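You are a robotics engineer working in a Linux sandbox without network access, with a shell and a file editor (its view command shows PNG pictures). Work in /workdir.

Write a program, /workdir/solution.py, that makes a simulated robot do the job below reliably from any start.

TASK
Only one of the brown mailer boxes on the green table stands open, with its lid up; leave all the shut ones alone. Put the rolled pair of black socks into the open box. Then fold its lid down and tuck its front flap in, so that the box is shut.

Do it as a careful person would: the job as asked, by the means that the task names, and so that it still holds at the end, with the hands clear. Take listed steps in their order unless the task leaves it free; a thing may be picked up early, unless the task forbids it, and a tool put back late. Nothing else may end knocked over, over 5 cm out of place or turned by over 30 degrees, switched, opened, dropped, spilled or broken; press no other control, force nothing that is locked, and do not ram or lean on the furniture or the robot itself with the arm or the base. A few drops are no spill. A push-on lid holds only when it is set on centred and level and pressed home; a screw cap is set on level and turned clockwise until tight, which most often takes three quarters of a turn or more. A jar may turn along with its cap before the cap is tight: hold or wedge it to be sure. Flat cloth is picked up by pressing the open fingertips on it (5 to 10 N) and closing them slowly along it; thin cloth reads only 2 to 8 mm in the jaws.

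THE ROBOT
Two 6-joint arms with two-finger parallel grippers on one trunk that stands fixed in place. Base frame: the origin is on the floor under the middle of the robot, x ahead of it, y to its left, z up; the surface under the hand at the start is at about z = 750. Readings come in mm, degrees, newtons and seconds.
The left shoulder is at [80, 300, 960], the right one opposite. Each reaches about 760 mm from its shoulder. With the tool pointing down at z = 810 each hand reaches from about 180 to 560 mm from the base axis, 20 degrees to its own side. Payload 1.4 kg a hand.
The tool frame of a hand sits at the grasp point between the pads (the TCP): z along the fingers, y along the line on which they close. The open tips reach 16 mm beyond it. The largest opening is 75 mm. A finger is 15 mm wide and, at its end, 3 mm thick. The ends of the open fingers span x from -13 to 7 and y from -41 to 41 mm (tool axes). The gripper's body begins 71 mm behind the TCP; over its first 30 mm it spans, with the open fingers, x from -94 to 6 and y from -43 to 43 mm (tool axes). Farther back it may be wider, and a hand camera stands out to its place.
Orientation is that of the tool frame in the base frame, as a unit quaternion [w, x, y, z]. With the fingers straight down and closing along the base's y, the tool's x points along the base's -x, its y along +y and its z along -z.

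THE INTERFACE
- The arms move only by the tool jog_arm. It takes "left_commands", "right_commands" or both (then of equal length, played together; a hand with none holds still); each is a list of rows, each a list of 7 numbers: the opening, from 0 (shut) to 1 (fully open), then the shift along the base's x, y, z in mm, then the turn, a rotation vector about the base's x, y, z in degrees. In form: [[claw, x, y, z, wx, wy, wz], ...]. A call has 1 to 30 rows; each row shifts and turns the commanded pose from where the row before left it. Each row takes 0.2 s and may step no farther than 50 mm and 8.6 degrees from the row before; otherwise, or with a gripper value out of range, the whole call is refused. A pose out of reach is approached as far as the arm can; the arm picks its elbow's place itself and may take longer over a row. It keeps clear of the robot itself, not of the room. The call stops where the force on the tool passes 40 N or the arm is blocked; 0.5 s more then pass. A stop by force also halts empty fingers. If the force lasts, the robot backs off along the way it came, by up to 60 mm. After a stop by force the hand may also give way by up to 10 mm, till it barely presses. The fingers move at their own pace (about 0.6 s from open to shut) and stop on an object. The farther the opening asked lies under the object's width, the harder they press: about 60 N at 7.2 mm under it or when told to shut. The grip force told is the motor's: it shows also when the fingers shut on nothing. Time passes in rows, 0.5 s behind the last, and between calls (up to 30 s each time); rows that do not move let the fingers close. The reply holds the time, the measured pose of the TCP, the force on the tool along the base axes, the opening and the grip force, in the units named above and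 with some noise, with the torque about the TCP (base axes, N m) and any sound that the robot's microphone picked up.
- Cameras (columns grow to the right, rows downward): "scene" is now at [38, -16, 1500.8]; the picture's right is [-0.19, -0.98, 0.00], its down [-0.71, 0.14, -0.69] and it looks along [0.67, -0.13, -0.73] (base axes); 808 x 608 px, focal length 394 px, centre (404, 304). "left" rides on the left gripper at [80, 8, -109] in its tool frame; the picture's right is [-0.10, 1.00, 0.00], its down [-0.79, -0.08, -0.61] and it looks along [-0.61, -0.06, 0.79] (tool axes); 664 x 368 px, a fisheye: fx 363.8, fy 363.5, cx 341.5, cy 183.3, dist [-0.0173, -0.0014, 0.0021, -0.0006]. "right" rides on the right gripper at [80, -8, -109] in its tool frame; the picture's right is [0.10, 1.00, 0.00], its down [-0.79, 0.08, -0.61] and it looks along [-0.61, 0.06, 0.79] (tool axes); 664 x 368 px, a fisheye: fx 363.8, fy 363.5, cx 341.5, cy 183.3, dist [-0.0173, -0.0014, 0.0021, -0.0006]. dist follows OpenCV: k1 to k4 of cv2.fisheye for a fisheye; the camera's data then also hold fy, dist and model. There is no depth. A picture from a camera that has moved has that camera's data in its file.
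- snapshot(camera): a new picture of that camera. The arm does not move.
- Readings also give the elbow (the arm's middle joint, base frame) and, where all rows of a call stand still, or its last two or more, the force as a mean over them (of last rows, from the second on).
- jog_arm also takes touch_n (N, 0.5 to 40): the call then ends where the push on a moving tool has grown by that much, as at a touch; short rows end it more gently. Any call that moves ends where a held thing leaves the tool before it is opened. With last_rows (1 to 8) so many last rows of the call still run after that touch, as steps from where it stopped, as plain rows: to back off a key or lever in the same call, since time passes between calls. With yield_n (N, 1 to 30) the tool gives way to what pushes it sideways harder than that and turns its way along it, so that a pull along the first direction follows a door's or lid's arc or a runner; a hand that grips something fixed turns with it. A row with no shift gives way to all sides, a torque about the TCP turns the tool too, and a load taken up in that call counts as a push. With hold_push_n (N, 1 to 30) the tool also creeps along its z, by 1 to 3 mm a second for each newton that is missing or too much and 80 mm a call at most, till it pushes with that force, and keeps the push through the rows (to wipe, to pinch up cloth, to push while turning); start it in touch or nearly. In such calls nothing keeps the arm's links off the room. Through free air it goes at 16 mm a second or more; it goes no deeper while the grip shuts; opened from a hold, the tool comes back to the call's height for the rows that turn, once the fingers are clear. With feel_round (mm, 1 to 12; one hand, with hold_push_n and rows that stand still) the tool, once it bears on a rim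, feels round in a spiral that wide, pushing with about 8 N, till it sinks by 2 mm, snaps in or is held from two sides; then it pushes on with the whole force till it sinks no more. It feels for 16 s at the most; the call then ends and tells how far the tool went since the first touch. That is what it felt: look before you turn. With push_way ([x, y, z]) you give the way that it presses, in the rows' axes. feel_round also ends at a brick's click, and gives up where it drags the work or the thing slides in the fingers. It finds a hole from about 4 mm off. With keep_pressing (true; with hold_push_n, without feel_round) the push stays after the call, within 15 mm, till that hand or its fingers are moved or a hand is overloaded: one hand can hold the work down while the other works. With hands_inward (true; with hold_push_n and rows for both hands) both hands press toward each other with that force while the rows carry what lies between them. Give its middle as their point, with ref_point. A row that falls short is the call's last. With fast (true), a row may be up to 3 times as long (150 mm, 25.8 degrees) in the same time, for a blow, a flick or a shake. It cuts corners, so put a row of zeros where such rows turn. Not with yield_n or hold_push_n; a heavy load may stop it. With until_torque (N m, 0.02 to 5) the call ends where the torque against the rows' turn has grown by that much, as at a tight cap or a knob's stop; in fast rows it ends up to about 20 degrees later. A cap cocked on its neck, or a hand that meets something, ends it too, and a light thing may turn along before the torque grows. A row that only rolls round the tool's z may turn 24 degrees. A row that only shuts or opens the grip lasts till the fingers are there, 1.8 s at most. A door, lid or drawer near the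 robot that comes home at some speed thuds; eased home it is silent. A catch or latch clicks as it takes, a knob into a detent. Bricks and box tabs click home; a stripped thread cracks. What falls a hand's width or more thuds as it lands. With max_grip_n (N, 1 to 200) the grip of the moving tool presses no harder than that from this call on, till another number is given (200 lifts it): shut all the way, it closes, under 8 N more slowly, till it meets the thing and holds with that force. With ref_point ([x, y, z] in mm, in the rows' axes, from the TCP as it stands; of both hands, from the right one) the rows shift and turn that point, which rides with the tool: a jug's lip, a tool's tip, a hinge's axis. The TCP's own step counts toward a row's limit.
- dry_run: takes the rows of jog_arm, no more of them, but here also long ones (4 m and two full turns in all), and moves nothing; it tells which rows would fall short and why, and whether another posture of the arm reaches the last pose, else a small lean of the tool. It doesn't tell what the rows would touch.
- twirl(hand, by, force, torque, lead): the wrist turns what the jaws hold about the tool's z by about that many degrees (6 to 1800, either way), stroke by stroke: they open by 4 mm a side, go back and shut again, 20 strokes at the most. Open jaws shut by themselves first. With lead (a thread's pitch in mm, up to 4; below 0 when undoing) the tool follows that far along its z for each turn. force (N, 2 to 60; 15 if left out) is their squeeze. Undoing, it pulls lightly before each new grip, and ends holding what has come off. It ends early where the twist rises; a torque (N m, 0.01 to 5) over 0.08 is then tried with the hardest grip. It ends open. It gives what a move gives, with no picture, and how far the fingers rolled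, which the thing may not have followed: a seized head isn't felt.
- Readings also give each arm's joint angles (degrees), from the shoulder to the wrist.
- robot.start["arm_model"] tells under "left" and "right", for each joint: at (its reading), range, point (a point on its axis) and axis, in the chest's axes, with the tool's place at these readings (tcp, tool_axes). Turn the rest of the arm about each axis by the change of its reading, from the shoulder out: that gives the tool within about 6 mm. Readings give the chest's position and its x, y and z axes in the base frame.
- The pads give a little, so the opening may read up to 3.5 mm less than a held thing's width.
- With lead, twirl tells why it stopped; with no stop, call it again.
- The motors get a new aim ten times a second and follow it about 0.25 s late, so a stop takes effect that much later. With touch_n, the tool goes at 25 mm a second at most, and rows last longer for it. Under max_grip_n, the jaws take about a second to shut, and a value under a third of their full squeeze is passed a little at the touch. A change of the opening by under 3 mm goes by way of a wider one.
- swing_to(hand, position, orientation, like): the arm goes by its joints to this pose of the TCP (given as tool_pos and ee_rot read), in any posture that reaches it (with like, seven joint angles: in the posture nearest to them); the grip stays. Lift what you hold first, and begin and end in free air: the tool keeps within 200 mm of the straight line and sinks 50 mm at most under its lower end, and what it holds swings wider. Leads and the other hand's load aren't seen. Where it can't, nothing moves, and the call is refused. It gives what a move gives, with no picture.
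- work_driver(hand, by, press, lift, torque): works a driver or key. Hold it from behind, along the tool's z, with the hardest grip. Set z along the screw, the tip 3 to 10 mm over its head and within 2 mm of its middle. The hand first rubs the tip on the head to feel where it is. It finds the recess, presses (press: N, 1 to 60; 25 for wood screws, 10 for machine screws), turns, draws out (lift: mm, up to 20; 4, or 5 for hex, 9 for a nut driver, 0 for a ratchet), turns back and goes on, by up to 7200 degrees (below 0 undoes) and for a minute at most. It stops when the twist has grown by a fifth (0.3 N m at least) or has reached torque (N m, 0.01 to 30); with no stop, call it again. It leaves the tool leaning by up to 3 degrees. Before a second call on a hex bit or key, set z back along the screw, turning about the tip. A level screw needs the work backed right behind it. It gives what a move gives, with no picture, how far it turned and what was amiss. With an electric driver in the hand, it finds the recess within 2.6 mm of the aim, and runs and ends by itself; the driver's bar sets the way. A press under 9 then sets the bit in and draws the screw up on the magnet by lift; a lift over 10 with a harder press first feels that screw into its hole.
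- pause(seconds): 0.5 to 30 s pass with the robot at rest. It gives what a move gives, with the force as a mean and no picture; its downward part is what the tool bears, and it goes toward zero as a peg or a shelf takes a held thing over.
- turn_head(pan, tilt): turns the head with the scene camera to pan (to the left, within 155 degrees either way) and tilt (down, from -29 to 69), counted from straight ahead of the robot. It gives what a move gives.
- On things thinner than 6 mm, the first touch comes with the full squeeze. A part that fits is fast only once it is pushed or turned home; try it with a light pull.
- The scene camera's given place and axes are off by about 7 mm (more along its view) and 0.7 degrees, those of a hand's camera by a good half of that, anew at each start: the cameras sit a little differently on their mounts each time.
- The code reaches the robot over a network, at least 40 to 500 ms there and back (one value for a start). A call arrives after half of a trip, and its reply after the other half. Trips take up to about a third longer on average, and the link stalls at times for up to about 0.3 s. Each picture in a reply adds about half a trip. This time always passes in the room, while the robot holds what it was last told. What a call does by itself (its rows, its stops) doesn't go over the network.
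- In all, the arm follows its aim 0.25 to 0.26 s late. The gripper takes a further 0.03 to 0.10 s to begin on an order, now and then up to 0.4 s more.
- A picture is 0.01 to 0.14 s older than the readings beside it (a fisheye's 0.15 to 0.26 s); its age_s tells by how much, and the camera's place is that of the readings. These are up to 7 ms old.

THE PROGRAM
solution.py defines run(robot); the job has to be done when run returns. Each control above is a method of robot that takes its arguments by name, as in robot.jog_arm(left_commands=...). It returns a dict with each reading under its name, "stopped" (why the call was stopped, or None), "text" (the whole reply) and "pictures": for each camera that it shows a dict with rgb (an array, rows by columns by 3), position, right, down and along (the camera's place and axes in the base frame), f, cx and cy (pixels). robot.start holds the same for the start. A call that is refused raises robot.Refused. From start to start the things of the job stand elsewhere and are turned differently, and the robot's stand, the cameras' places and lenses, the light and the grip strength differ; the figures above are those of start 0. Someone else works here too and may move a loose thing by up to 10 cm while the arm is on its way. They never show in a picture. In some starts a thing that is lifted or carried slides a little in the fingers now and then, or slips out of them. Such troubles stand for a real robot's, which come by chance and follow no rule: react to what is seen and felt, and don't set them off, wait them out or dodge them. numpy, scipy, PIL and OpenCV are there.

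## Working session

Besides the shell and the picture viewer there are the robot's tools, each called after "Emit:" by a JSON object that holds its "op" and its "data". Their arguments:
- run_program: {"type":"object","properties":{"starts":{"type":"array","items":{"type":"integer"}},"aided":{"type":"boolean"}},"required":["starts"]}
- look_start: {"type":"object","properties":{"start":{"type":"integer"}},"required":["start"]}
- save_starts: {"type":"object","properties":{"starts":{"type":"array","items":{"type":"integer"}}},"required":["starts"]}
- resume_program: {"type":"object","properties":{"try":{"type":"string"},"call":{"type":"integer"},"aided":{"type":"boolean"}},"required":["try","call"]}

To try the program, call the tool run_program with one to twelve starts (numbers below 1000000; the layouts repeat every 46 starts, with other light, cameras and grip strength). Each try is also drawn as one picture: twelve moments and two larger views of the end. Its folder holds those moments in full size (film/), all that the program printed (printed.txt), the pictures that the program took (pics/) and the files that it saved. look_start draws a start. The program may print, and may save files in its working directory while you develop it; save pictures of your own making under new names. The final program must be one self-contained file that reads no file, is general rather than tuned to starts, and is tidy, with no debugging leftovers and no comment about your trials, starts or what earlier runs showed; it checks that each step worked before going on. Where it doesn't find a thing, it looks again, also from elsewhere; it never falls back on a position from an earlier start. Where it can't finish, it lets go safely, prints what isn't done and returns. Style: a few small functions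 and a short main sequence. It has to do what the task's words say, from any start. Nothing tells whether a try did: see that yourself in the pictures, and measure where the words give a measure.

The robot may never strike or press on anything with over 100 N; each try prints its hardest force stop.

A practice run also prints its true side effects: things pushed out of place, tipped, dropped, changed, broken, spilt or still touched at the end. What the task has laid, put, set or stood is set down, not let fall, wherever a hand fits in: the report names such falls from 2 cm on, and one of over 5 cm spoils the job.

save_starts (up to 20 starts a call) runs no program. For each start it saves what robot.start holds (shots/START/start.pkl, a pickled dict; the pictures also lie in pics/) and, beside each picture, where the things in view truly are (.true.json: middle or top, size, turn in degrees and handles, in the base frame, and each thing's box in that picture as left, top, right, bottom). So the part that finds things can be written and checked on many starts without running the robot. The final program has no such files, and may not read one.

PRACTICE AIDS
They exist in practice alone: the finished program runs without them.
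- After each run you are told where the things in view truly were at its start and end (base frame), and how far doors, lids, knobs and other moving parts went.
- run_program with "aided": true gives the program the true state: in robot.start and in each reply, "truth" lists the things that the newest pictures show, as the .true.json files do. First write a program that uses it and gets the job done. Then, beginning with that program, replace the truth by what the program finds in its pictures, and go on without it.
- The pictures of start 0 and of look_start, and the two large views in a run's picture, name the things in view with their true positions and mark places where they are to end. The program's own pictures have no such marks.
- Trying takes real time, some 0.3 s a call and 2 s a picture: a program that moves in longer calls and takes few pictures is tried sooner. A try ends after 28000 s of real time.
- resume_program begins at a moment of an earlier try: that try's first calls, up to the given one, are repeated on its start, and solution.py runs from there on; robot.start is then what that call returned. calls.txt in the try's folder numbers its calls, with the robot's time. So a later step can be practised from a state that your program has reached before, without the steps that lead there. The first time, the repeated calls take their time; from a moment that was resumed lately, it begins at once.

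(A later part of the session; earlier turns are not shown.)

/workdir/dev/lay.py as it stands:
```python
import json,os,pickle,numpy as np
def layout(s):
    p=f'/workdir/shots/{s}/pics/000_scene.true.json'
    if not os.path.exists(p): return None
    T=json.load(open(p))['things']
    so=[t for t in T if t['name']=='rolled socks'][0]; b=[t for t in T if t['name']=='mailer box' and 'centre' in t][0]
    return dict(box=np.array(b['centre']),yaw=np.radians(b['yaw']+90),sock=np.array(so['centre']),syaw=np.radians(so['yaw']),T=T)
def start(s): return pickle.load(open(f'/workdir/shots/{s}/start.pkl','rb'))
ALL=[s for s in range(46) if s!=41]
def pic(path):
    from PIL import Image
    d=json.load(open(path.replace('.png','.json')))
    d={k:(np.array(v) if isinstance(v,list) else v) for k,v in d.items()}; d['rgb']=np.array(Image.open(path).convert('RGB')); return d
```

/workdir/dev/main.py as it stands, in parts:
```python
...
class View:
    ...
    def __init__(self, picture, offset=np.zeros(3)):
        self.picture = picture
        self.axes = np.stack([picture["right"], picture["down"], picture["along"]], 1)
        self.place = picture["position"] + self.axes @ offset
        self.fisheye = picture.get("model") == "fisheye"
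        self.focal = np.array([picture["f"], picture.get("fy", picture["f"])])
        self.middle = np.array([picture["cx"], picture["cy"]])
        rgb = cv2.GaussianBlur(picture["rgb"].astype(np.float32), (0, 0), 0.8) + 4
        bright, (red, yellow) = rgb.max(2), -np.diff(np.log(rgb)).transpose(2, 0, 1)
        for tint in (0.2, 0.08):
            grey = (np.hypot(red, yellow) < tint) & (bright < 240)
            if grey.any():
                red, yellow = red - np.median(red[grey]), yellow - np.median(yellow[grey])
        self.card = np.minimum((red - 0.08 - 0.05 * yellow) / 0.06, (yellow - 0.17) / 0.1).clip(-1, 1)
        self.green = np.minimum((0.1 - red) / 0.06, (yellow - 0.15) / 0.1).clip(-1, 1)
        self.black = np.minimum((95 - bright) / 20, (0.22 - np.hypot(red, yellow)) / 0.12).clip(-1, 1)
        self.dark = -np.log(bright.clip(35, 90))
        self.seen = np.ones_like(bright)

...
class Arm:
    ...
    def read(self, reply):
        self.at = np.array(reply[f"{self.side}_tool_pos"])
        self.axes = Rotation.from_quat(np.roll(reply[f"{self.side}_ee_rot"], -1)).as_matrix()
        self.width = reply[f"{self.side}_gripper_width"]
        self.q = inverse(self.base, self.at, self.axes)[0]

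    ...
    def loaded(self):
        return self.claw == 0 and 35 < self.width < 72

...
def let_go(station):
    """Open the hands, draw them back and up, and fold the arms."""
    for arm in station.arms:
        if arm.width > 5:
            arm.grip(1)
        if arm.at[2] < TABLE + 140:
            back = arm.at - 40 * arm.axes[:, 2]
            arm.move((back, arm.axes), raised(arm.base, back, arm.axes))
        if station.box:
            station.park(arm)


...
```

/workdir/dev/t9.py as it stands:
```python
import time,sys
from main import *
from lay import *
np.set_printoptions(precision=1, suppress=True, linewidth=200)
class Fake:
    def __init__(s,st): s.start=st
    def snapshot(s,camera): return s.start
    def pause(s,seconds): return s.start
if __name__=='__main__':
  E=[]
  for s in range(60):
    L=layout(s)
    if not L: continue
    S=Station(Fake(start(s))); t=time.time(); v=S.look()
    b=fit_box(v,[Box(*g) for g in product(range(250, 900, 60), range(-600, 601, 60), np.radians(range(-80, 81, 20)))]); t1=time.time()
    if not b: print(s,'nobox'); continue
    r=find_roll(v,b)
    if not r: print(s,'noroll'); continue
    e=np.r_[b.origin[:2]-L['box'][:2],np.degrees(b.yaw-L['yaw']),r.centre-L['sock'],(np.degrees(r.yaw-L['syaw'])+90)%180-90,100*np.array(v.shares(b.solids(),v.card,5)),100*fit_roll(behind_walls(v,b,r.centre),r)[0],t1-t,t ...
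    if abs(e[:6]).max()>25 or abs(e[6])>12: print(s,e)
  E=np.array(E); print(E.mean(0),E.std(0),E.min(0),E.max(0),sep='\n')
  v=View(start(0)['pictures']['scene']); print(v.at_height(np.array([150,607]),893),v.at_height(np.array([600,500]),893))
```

View /workdir/pics/a.png

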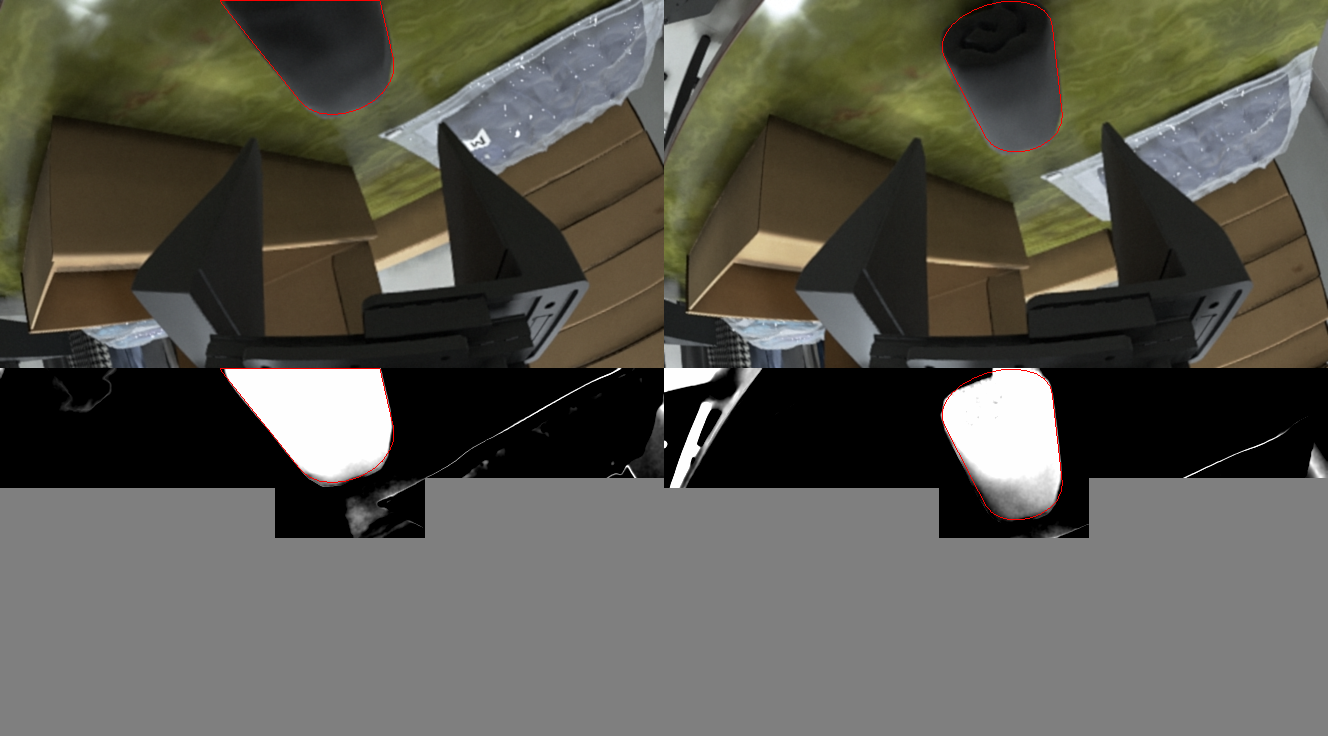

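```bash
cd /workdir/dev; sed -i 's|np.minimum((95 - bright) / 20,|np.minimum((115 - bright) / 30,|' main.py; cat main.py dbg.py > ../solution.py; (python3 t9.py > /tmp/t9.txt 2>&1 &)
```

```text
(no output)
```

Emit:
{"op": "run_program", "data": {"starts": [0], "aided": true}}

```text
start 0: the program ran to its end; ended at 225 s after 113 calls; force stops 0; side effects: none; picture: runs/010_start0/film.png
truly, at the start (base frame, mm): rolled socks middle [680.0, 156.0, 780.0], turned 118.0 degrees; mailer box top [511.0, -82.0, 753.0], turned -130.0 degrees; mailer box lid middle [606.0, -162.0, 979.0], turned to 79.9 degrees (shut 0.0, open 112.0); front flap middle [578.0, -138.0, 1166.0], turned to 90.0 degrees (shut 0.0, open 90.0); dust flap middle [474.0, -269.0, 971.0], turned to 0.0 degrees (shut 0.0, open 60.0); bagged grey top middle [310.0, -509.0, 783.0], turned -136.0 degrees; bagged light blue top middle [288.0, -530.0, 798.0], turned -133.0 degrees; bagged black top middle [334.0, -524.0, 764.0], turned -137.0 degrees; bagged rainbow top middle [300.0, -599.0, 815.0], turned -138.0 degrees; mailer box middle [511.0, -83.0, 792.0], turned -130.0 degrees; dust flap middle [689.0, -13.0, 971.0], turned to 0.0 degrees (shut 0.0, open 60.0); bagged orange sweatshirt middle [499.0, -683.0, 775.0], turned -138.0 degrees
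truly, at the end (base frame, mm): rolled socks middle [605.0, 219.0, 776.0]; mailer box top [511.0, -82.0, 753.0], turned -130.0 degrees; mailer box lid middle [606.0, -162.0, 979.0], turned to 79.9 degrees (shut 0.0, open 112.0); front flap middle [578.0, -138.0, 1166.0], turned to 90.0 degrees (shut 0.0, open 90.0); bagged light blue top middle [288.0, -530.0, 798.0], turned -133.0 degrees; bagged grey top middle [310.0, -509.0, 783.0], turned -136.0 degrees; bagged rainbow top middle [300.0, -599.0, 815.0], turned -138.0 degrees; bagged black top middle [334.0, -524.0, 764.0], turned -137.0 degrees; dust flap middle [474.0, -269.0, 971.0], turned to 0.0 degrees (shut 0.0, open 60.0); bagged yellow top middle [475.0, -724.0, 797.0], turned -147.0 degrees; bagged orange sweatshirt middle [499.0, -683.0, 775.0], turned -138.0 degrees
truly, parts that move: mailer box lid turns from 0 (shut) to 112 (open) degrees: 79.9 at the start, 79.9 to 79.9 on the way, 79.9 at the end; front flap turns from 0 (shut) to 90 (open) degrees: 90 at the start, 90 to 90 on the way, 90 at the end; dust flap turns from 0 (shut) to 60 (open) degrees: 0 at the start, 0 to 0 on the way, 0 at the end; dust flap turns from 0 (shut) to 60 (open) degrees: 0 at the start, 0 to 0 on the way, 0 at the end; dust flap turns from 0 (shut) to 60 (open) degrees: 0 at the start, 0 to 0 on the way, 0 at the end
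stow_socks: the socks do not lie where they were seen
stow_socks: the fingers missed the socks
stow_socks: the fingers missed the socks
stow_socks: the fingers missed the socks
stow_socks: the fingers missed the socks
stow_socks: the fingers missed the socks
Not done: stow socks, fold lid, tuck flap
```

```bash
cd /workdir/dev; sed -i 's|return " ".join(\[f"{t\[.name.\].split()\[-2\]|return " ".join([f"{t['"'name'"'].split()[-2]|' dbg.py; sed -n 36,90p ../runs/010_start0/log.txt | sed 's/bl=79.9 ff=90.0//; s/box=.*//' | cut -c1-200; ls ../runs/010_start0/pics/*.png | tr '\n' ' '; cat /tmp/t9.txt
```

```text
find_roll[0.9s] [627.2 234.9 773.5] 117 local [-115.6  319.5   23.5]
cheapest[0.0s] take the socks to the box 0.5
choose_grasp[1.1s] left -24
cheapest[0.0s] reach the socks 0.5
jog[0.0s] #30 l t=71.1 n=15 at=[616.2 253.6 928.2] err=[0.6 1.3 3. ] 1.2 q=[-3 52 42 61 18 58] F=[-14.2, 0.1, -3.9] w=75.0  socks=[626, 235, 780],118.0,0 
jog[0.0s] #31 l t=73.5 n=9 at=[607.9 261.8 850.5] err=[ 2.5 -2.6  6.9] 1.0 q=[-2 60 43 60 19 59] F=[2.8, -0.6, 1.2] w=75.0  socks=[626, 235, 780],118.0,0 
  #33 snap left  socks=[626, 235, 780],118.0,0 
fit_roll[0.1s] 0.90 [632.6 234.3 779.9] 117
cheapest[0.0s] reach the socks 0.2
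jog[0.0s] #34 l t=76.2 n=4 at=[621.7 253.4 819.9] err=[ 4.8 -0.9  8.3] 1.1 q=[-3 64 44 53 18 59] F=[-0.2, 0.7, 2.0] w=75.0  socks=[626, 235, 780],118.0,0 
  #36 snap left  socks=[626, 235, 780],118.0,0 
fit_roll[0.2s] 0.89 [631.3 232.9 780. ] 116
cheapest[0.0s] reach the socks 0.2
jog[0.0s] #37 l t=78.7 n=2 at=[620.3 249.8 804.7] err=[3.2 1.2 3.5] 1.0 q=[-3 67 40 56 18 59] F=[-10.8, 0.2, -0.3] w=75.0  socks=[624, 232, 774],None,None 
jog[0.0s] #38 l t=79.6 n=1 at=[622.4 248.8 809.9] err=[3.8 2.3 4. ] 1.0 q=[-4 68 38 58 18 59] F=[-14.8, 0.1, -0.2] w=75.0  socks=[623, 233, 774],None,None 
jog[0.0s] #39 l t=81.0 n=4 at=[627.7 235.6 780.2] err=[2.2 1.  4. ] 0.3 q=[-5 74 33 57 18 57] F=[-11.6, 0.8, 2.0] w=75.0  socks=[623, 233, 774],None,None 
jog[0.0s] #40 l t=85.6 n=6 at=[629.6 235.1 775.3] err=[ 4.1  0.5 -0.9] 0.7 q=[-5 74 34 55 18 57] F=[0.6, 0.5, 0.6] w=8.0  socks=[631, 234, 773],None,None 
PRINT stow_socks: the fingers missed the socks
jog[0.0s] #41 l t=87.8 n=6 at=[628.1 234.8 772.4] err=[ 2.6  0.2 -3.8] 0.3 q=[-5 75 33 56 18 57] F=[7.9, 0.4, 0.2] w=75.0  socks=[629, 234, 774],None,None 
jog[0.0s] #42 l t=90.0 n=8 at=[618.  245.8 913.9] err=[ -0.6  -2.4 -10. ] 1.0 q=[-4 55 40 62 18 58] F=[14.6, -1.3, 1.6] w=75.0  socks=[629, 234, 774],None,None 
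jog[0.0s] #43 l t=93.8 n=15 at=[237.1 417.9 988.4] err=[ 4.6 -0.1  1.5] 0.8 q=[ 34 -14 114  69   0   0] F=[4.6, 2.3, 2.8] w=75.0  socks=[629, 234, 774],None,None
jog[0.0s] #44 r t=95.6 n=6 at=[ 231.8 -418.2  986.6] err=[-0.7 -0.2 -0.3] 0.1 q=[-35 -14 115  69   0   0] F=[1.8, 0.3, 0.4] w=75.0  socks=[629, 234, 774],None,None
let_go[0.2s] ========
  #46 snap scene  socks=[629, 234, 774],None,None
find_roll[1.0s] [624.3 231.2 772.8] 120 local [-115.4  314.8   22.8]
cheapest[0.0s] take the socks to the box 0.5
choose_grasp[0.9s] left -18
cheapest[0.0s] reach the socks 0.5
jog[0.0s] #47 l t=102.5 n=15 at=[613.9 243.4 929.4] err=[ 1.5 -0.4  3.1] 0.7 q=[-6 54 38 64 10 53] F=[-8.0, 0.1, -0.7] w=75.0  socks=[629, 234, 774],None,None 
jog[0.0s] #48 l t=104.9 n=9 at=[604.2 251.7 855. ] err=[ 2.8 -1.2  9. ] 1.2 q=[-5 60 42 61 11 54] F=[-1.1, 0.6, 0.9] w=75.0  socks=[629, 234, 774],None,None 
  #50 snap left  socks=[629, 234, 774],None,None 
fit_roll[0.1s] 0.84 [631.6 231.2 775.7] 118
cheapest[0.0s] reach the socks 0.2
jog[0.0s] #51 l t=107.9 n=5 at=[617.9 246.1 813.4] err=[2.2 1.  6.4] 0.8 q=[-6 66 41 56 11 55] F=[-3.5, -0.3, 0.9] w=75.0  socks=[629, 234, 774],None,None 
  #53 snap left  socks=[629, 234, 774],None,None 
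fit_roll[0.1s] 0.81 [629.6 231.2 777.6] 117
cheapest[0.0s] reach the socks 0.2
jog[0.0s] #54 l t=110.0 n=1 at=[618.8 241.4 805.5] err=[1.6 0.4 3.1] 0.6 q=[-6 67 40 56 11 56] F=[-14.2, 1.8, -0.6] w=75.0  socks=[629, 234, 774],None,None 
jog[0.0s] #55 l t=110.9 n=1 at=[621.2 241.2 808.9] err=[ 3.6 -0.4  3.6] 0.6 q=[-7 68 39 56 11 56] F=[-14.6, 1.6, -0.1] w=75.0  socks=[629, 234, 774],None,None 
jog[0.0s] #56 l t=112.3 n=4 at=[627.  236.4 780.5] err=[3.1 0.9 5.8] 0.4 q=[-7 72 36 55 11 56] F=[-12.4, 1.6, 1.3] w=75.0  socks=[629, 234, 774],None,None 
jog[0.0s] #57 l t=117.1 n=6 at=[628.3 236.5 776.5] err=[4.4 1.  1.8] 0.3 q=[-7 73 35 55 10 56] F=[-2.2, 0.6, 0.2] w=8.0  socks=[631, 234, 774],None,None 
PRINT stow_socks: the fingers missed the socks
jog[0.0s] #58 l t=119.3 n=6 at=[628.3 236.5 776.5] err=[4.4 1.  1.8] 0.3 q=[-7 73 35 55 10 56] F=[-2.9, 1.0, -0.5] w=75.0  socks=[616, 227, 775],None,None 
jog[0.0s] #59 l t=121.7 n=9 at=[620.  244.3 917.5] err=[  2.2  -0.8 -11.6] 1.2 q=[-6 56 38 62 10 56] F=[-5.1, 0.6, -2.5] w=75.0  socks=[616, 227, 775],None,None 
jog[0.0s] #60 l t=125.5 n=15 at=[236.4 418.1 985.5] err=[ 3.9  0.1 -1.4] 0.8 q=[ 34 -14 114  68   0   0] F=[3.9, 1.2, 1.9] w=75.0  socks=[616, 227, 775],None,None
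jog[0.0s] #61 r t=127.3 n=6 at=[ 231.6 -418.1  986.7] err=[-0.9 -0.1 -0.2] 0.1 q=[-35 -15 115  69   0   0] F=[-0.1, 0.7, -0.3] w=75.0  socks=[616, 227, 775],None,None
let_go[0.2s] ========
  #63 snap scene  socks=[616, 227, 775],None,None
find_roll[1.4s] [610.2 223.5 773.1] 119 local [-121.3  299.8   23.1]
cheapest[0.0s] take the socks to the box 0.4
choose_grasp[1.3s] left -18
cheapest[0.0s] reach the socks 0.4
jog[0.0s] #64 l t=135.3 n=15 at=[601.3 236.4 930.3] err=[ 1.5 -0.6  3.6] 0.7 q=[-7 52 41 64 12 53] F=[-12.0, 1.0, -3.7] w=75.0  socks=[616, 227, 775],None,None 
jog[0.0s] #65 l t=137.8 n=9 at=[592.8 244.9 850.9] err=[ 2.8 -2.2  4.9] 0.9 q=[-6 60 44 62 12 54] F=[-6.7, 0.5, 0.6] w=75.0  socks=[616, 227, 775],None,None 
  #67 snap left  socks=[616, 227, 775],None,None 
../runs/010_start0/pics/000_left.png ../runs/010_start0/pics/000_right.png ../runs/010_start0/pics/000_scene.png ../runs/010_start0/pics/002_scene.png ../runs/010_start0/pics/010_scene.png ../runs/010_start0/pics/016_scene.png ../runs/010_start0/pics/021_scene.png ../runs/010_start0/pics/023_scene.png ../runs/010_start0/pics/028_left.png ../runs/010_start0/pics/036_scene.png ../runs/010_start0/pics/041_left.png ../runs/010_start0/pics/045_left.png ../runs/010_start0/pics/057_scene.png ../runs/010_start0/pics/062_left.png ../runs/010_start0/pics/066_left.png ../runs/010_start0/pics/078_scene.png ../runs/010_start0/pics/083_left.png ../runs/010_start0/pics/086_left.png ../runs/010_start0/pics/098_scene.png ../runs/010_start0/pics/103_left.png ../runs/010_start0/pics/106_left.png ../runs/010_start0/pics/120_scene.png ../runs/010_start0/pics/124_left.png ../runs/010_start0/pics/128_left.png 9 [ 7.3  1.6 -1.6 25.4  6.2 -7.1  2.  99.5 29.8 99.3 91.4  1.1  2.2]
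11 [19.9 -0.   0.7 27.6  8.8 -7.9  0.2 99.4 36.7 99.  92.1  1.2  1.7]
15 [29.1 -7.4 -0.3 45.2 -1.4 -6.5 -0.  99.8 34.7 87.9 92.4  0.7  1.8]
20 [ 20.9 -14.7  -0.9  32.4 -14.8  -7.1  -1.4  99.8  33.2  99.7  91.    0.9   1.6]
46 [18.   4.8  0.5 26.5 12.2 -6.7  0.4 99.5 26.1 99.9 93.3  0.8  1.5]
51 [ 24.1   3.4   0.5  35.3  11.7  -6.    0.1  99.8  29.1 100.   94.3   0.8   2.8]
[ 3.9 -1.2  0.3  8.1  2.2 -6.6 -0.  98.7 25.7 97.6 92.   0.9  2. ]
[10.4  6.3  1.  13.4  8.8  1.   1.4  1.2  9.4  5.9  3.8  0.2  0.7]
[-16.8 -19.2  -1.6 -24.4 -15.5  -8.8  -3.   93.2   3.7  70.   79.2   0.7   0.6]
[ 29.1  11.4   4.3  45.2  22.9  -3.3   3.9  99.8  42.7 100.   98.2   1.3   4.3]
[156.9 279.3 893. ] [ 166.9 -328.6  893. ]
```

```bash
cd /workdir/dev; python3 - <<'EOF'
s=open('main.py').read()
s=s.replace("return self.claw == 0 and 35 < self.width < 72","return self.claw == 0 and 2 < self.width < 65")
s=s.replace("        if arm.width > 5:\n","        if arm.loaded:\n")
open('main.py','w').write(s)
EOF
cat main.py dbg.py > ../solution.py
```

```text
(no output)
```

Emit:
{"op": "run_program", "data": {"starts": [0], "aided": true}}

```text
start 0: the program ran to its end; ended at 149 s after 68 calls; force stops 0; side effects: none; picture: runs/011_start0/film.png
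truly, at the start (base frame, mm): rolled socks middle [680.0, 156.0, 780.0], turned 118.0 degrees; mailer box top [511.0, -82.0, 753.0], turned -130.0 degrees; mailer box lid middle [606.0, -162.0, 979.0], turned to 79.9 degrees (shut 0.0, open 112.0); front flap middle [578.0, -138.0, 1166.0], turned to 90.0 degrees (shut 0.0, open 90.0); dust flap middle [474.0, -269.0, 971.0], turned to 0.0 degrees (shut 0.0, open 60.0); bagged grey top middle [310.0, -509.0, 783.0], turned -136.0 degrees; bagged light blue top middle [288.0, -530.0, 798.0], turned -133.0 degrees; bagged black top middle [334.0, -524.0, 764.0], turned -137.0 degrees; bagged rainbow top middle [300.0, -599.0, 815.0], turned -138.0 degrees; mailer box middle [511.0, -83.0, 792.0], turned -130.0 degrees; dust flap middle [689.0, -13.0, 971.0], turned to 0.0 degrees (shut 0.0, open 60.0); bagged orange sweatshirt middle [499.0, -683.0, 775.0], turned -138.0 degrees
truly, at the end (base frame, mm): rolled socks middle [542.0, -132.0, 778.0]; mailer box lid middle [511.0, -83.0, 832.0], turned to -0.0 degrees (shut 0.0, open 112.0); front flap middle [398.0, 13.0, 793.0], turned to 0.0 degrees (shut 0.0, open 90.0); bagged light blue top middle [288.0, -530.0, 798.0], turned -133.0 degrees; bagged grey top middle [310.0, -509.0, 783.0], turned -136.0 degrees; bagged rainbow top middle [300.0, -599.0, 815.0], turned -138.0 degrees; bagged black top middle [334.0, -524.0, 764.0], turned -137.0 degrees; dust flap middle [405.0, -212.0, 798.0], turned to 0.8 degrees (shut 0.0, open 60.0); bagged yellow top middle [475.0, -724.0, 797.0], turned -147.0 degrees; bagged orange sweatshirt middle [499.0, -683.0, 775.0], turned -138.0 degrees
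truly, parts that move: mailer box lid turns from 0 (shut) to 112 (open) degrees: 79.9 at the start, -0 to 79.9 on the way, -0 at the end; front flap turns from 0 (shut) to 90 (open) degrees: 90 at the start, -0 to 90 on the way, 0 at the end; dust flap turns from 0 (shut) to 60 (open) degrees: 0 at the start, 0 to 0.3 on the way, 0.3 at the end; dust flap turns from 0 (shut) to 60 (open) degrees: 0 at the start, 0 to 0.2 on the way, 0.2 at the end; dust flap turns from 0 (shut) to 60 (open) degrees: 0 at the start, 0 to 0.8 on the way, 0.8 at the end; front flap turns from 0 (shut) to 90 (open) degrees: 90 at the start, 90 to 90 on the way, 90 at the end; front flap turns from 0 (shut) to 90 (open) degrees: 0 at the start, 0 to 0 on the way, 0 at the end; front flap turns from 0 (shut) to 90 (open) degrees: 90 at the start, 90 to 90 on the way, 90 at the end
The socks are in the box and the box is shut.
```

```bash
cd /workdir/dev; sed -n 48,200p ../runs/011_start0/log.txt | sed 's/bl=79.9 ff=90.0//' | cut -c1-210
```

```text
jog[0.0s] #39 l t=79.9 n=6 at=[ 553.7 -123.8  783.3] err=[ 6.6 -8.2 19.8] 3.0 q=[-38  72  44  20  14  15] F=[-4.1, 3.1, 0.8] w=74.6 bl=79.8 ff=90.0 ff=0.0 socks=[544, -131, 777],None,None box=[511, -83, 792],-1
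jog[0.0s] #40 l t=81.9 n=7 at=[ 544.3 -116.4  872.8] err=[ -2.3   1.7 -17.7] 1.3 q=[-38  58  54  21  14  15] F=[-2.6, 3.0, -3.1] w=74.6 bl=79.8 ff=90.0 ff=0.0 socks=[542, -133, 777],None,None box=[511, -83, 792
jog[0.0s] #42 l t=89.8 n=33 at=[235.1 415.7 984.7] err=[ 2.6 -2.3 -2.2] 0.9 q=[ 34 -15 115  68   0   0] F=[3.2, 1.6, 2.7] w=74.6 bl=79.8 ff=90.0 socks=[542, -132, 778],None,None
lay_in[1.0s] ========
  #44 snap scene bl=79.8 ff=90.0 socks=[542, -132, 778],None,None
fit_box[0.5s] 509.4 -83.2 -129.9 lid 80.0 flap 90.0 [ 96.9  26.9 100. ]
  #46 snap scene bl=79.8 ff=90.0 socks=[542, -132, 778],None,None
find_roll[1.3s] [ 542.1 -137.5  773.3] 122 local [ 59.9 -20.8  23.3]
stow_socks[5.0s] ========
cheapest[0.0s] reach behind the lid 0.3
cheapest[0.0s] sweep the lid down 1.8
jog[0.0s] #47 r t=101.0 n=18 at=[ 485.7 -359.3  982.3] err=[-1.  -2.5 -0.7] 0.7 q=[-27  34  76  74 -42  89] F=[-3.7, 1.0, -0.1] w=0.0 bl=79.8 ff=90.0 ff=0.0 socks=[542, -132, 778],None,None box=[511, -83, 792],
  #49 snap scene bl=79.8 ff=90.0 ff=0.0 socks=[542, -132, 778],None,None box=[511, -83, 792],-130.0,0
fit_box[0.5s] 509.3 -83.1 -129.8 lid 80.0 flap 90.0 [ 96.9  26.7 100. ]
  #50 !! ['heard: thud'] None
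jog[0.0s] #50 r t=107.5 n=21 at=[ 465.2 -218.   936.8] err=[-0.5 -1.6 -1.6] 0.3 q=[ -6  34  81  74 -31 104] F=[3.8, -1.0, -0.8] w=0.0 bl=-0.0 ff=79.6 socks=[542, -132, 778],None,None box=[511, -82, 792],-130.0,
  #53 snap scene bl=-0.0 ff=79.6 socks=[542, -132, 778],None,None box=[511, -82, 792],-130.0,0
fit_box[0.5s] 504.6 -80.0 -130.2 lid 0.0 flap 80.0 [98.   4.  98.4]
fold_lid[3.8s] ========
cheapest[0.0s] reach the front flap 1.9
jog[0.0s] #54 r t=118.5 n=15 at=[ 465.2 -142.   910.5] err=[-1.1 -0.2  3.6] 0.5 q=[16 43 62 70 -7 26] F=[-7.7, -2.2, -1.2] w=0.0 bl=-0.0 ff=79.6 socks=[542, -132, 778],None,None box=[511, -82, 792],-130.0,0
jog[0.0s] #56 l t=126.6 n=34 at=[335.7  63.4 891.6] err=[2.4 0.9 3.4] 1.2 q=[-36  -5 146  -4  -4 -83] F=[3.5, -0.4, 2.7] w=0.0 bl=-0.0 ff=79.6 socks=[542, -132, 778],None,None box=[511, -82, 792],-130.0,0
  #58 snap scene bl=-0.0 ff=79.6 socks=[542, -132, 778],None,None box=[511, -82, 792],-130.0,0
fit_box[0.4s] 505.8 -80.2 -130.3 lid 0.0 flap 80.0 [98.5  2.5 80.5]
jog[0.0s] #59 r t=130.1 n=6 at=[ 468.7 -140.1  854.8] err=[1.6 0.6 5.8] 0.9 q=[17 49 63 66 -3 27] F=[-5.8, -1.9, 0.3] w=0.0 bl=-0.0 ff=79.6 socks=[542, -132, 778],None,None box=[511, -82, 792],-130.0,0
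jog[0.0s] #60 r t=131.5 n=4 at=[ 469.4 -139.9  849.1] err=[ 2.3  0.8 16.1] 1.2 q=[17 49 64 65 -3 27] F=[5.5, 1.5, 7.7] w=0.0 bl=-0.0 ff=79.6 socks=[542, -132, 778],None,None box=[511, -82, 792],-130.0,0
jog[0.0s] #61 l t=136.1 n=20 at=[373.7  28.4 788.8] err=[-4.2  1.8 -0.7] 0.9 q=[-33  31 145 -45   4 -83] F=[-4.7, 2.6, 2.5] w=0.0 bl=-0.0 ff=10.1 socks=[542, -132, 778],None,None box=[511, -82, 792],-130.0,0
  #62 !! ['heard: thud'] None
jog[0.0s] #62 l t=137.5 n=4 at=[382.3  22.2 787.4] err=[-4.7  3.4 -2.1] 1.0 q=[-33  32 142 -44   4 -83] F=[-4.7, 2.9, 4.3] w=0.0 bl=-0.0 ff=-0.0 socks=[542, -132, 778],None,None box=[511, -82, 792],-130.0,0
jog[0.0s] #63 l t=139.9 n=9 at=[350.7  46.4 894.2] err=[-2.  -1.5 -5.3] 0.6 q=[-33   0 147 -17   4 -83] F=[1.3, -0.9, -4.5] w=0.0 bl=-0.0 ff=0.0 socks=[542, -132, 778],None,None box=[511, -82, 792],-130.0,0
jog[0.0s] #64 r t=141.1 n=3 at=[ 464.5 -140.7  899.5] err=[-1.8  1.1 -7.4] 1.2 q=[17 44 62 70 -6 26] F=[1.0, 0.7, -2.6] w=0.0 bl=-0.0 ff=0.0 socks=[542, -132, 778],None,None box=[511, -82, 792],-130.0,0
jog[0.0s] #65 l t=145.0 n=15 at=[232.9 412.5 984.6] err=[ 0.4 -5.5 -2.3] 0.5 q=[ 33 -15 115  69   0  -1] F=[-2.5, -1.0, -3.9] w=0.0 bl=-0.0 ff=0.0 socks=[542, -132, 778],None,None box=[511, -82, 792],-130.0,0
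jog[0.0s] #66 r t=148.1 n=12 at=[ 235.1 -417.4  986.5] err=[ 2.6  0.6 -0.4] 0.5 q=[-34 -14 114  69   0   0] F=[4.1, 0.1, 3.0] w=0.0 bl=-0.0 ff=0.0 socks=[542, -132, 778],None,None
  #68 snap scene bl=-0.0 ff=0.0 socks=[542, -132, 778],None,None
fit_box[0.4s] 507.3 -81.9 -130.4 lid 0.0 flap 0.0 [ 97.9   0.  100. ]
tuck_flap[4.9s] ========
PRINT The socks are in the box and the box is shut.
```

View /workdir/runs/011_start0/film.png

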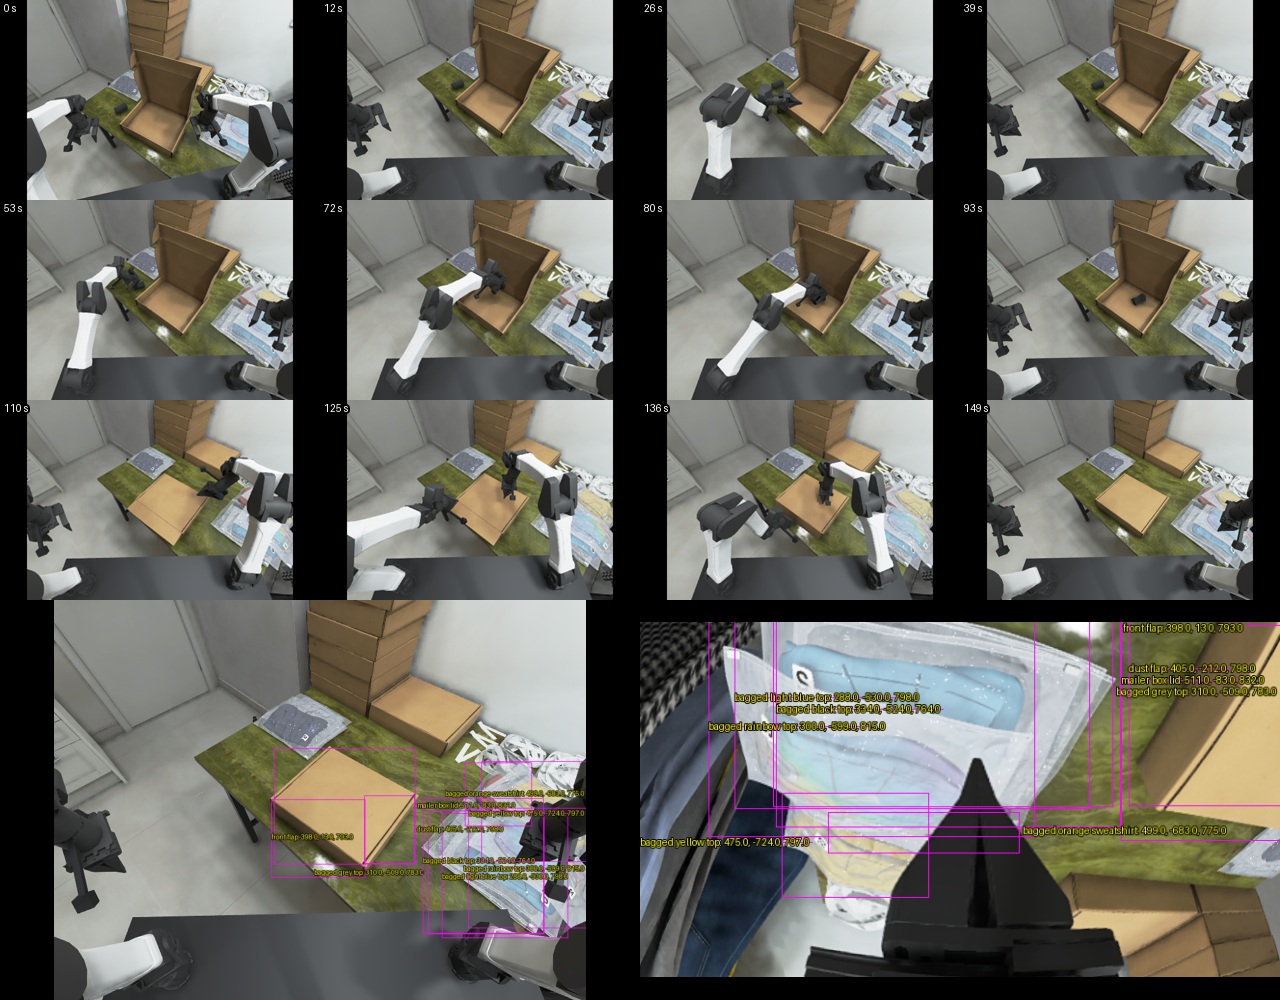

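```bash
cd /workdir/dev; cp main.py v1.py; cat > lg.sh <<'EOF'
#!/bin/bash
# lg.sh runprefix [all]
for d in /workdir/runs/$1*; do echo "== $d"
if [ -n "$2" ]; then sed 's/bl=79.9 ff=90.0//; s/jog\[0.0s\] //; s/,None,None//; s/  */ /g' $d/log.txt; else grep -v -e '^jog' -e ' snap ' $d/log.txt | sed 's/  */ /g; s/cheapest\[0.0s\] //; s/ ========//' | tr '\n' '|'; echo; fi
done
EOF
chmod +x lg.sh
```

```text
(no output)
```

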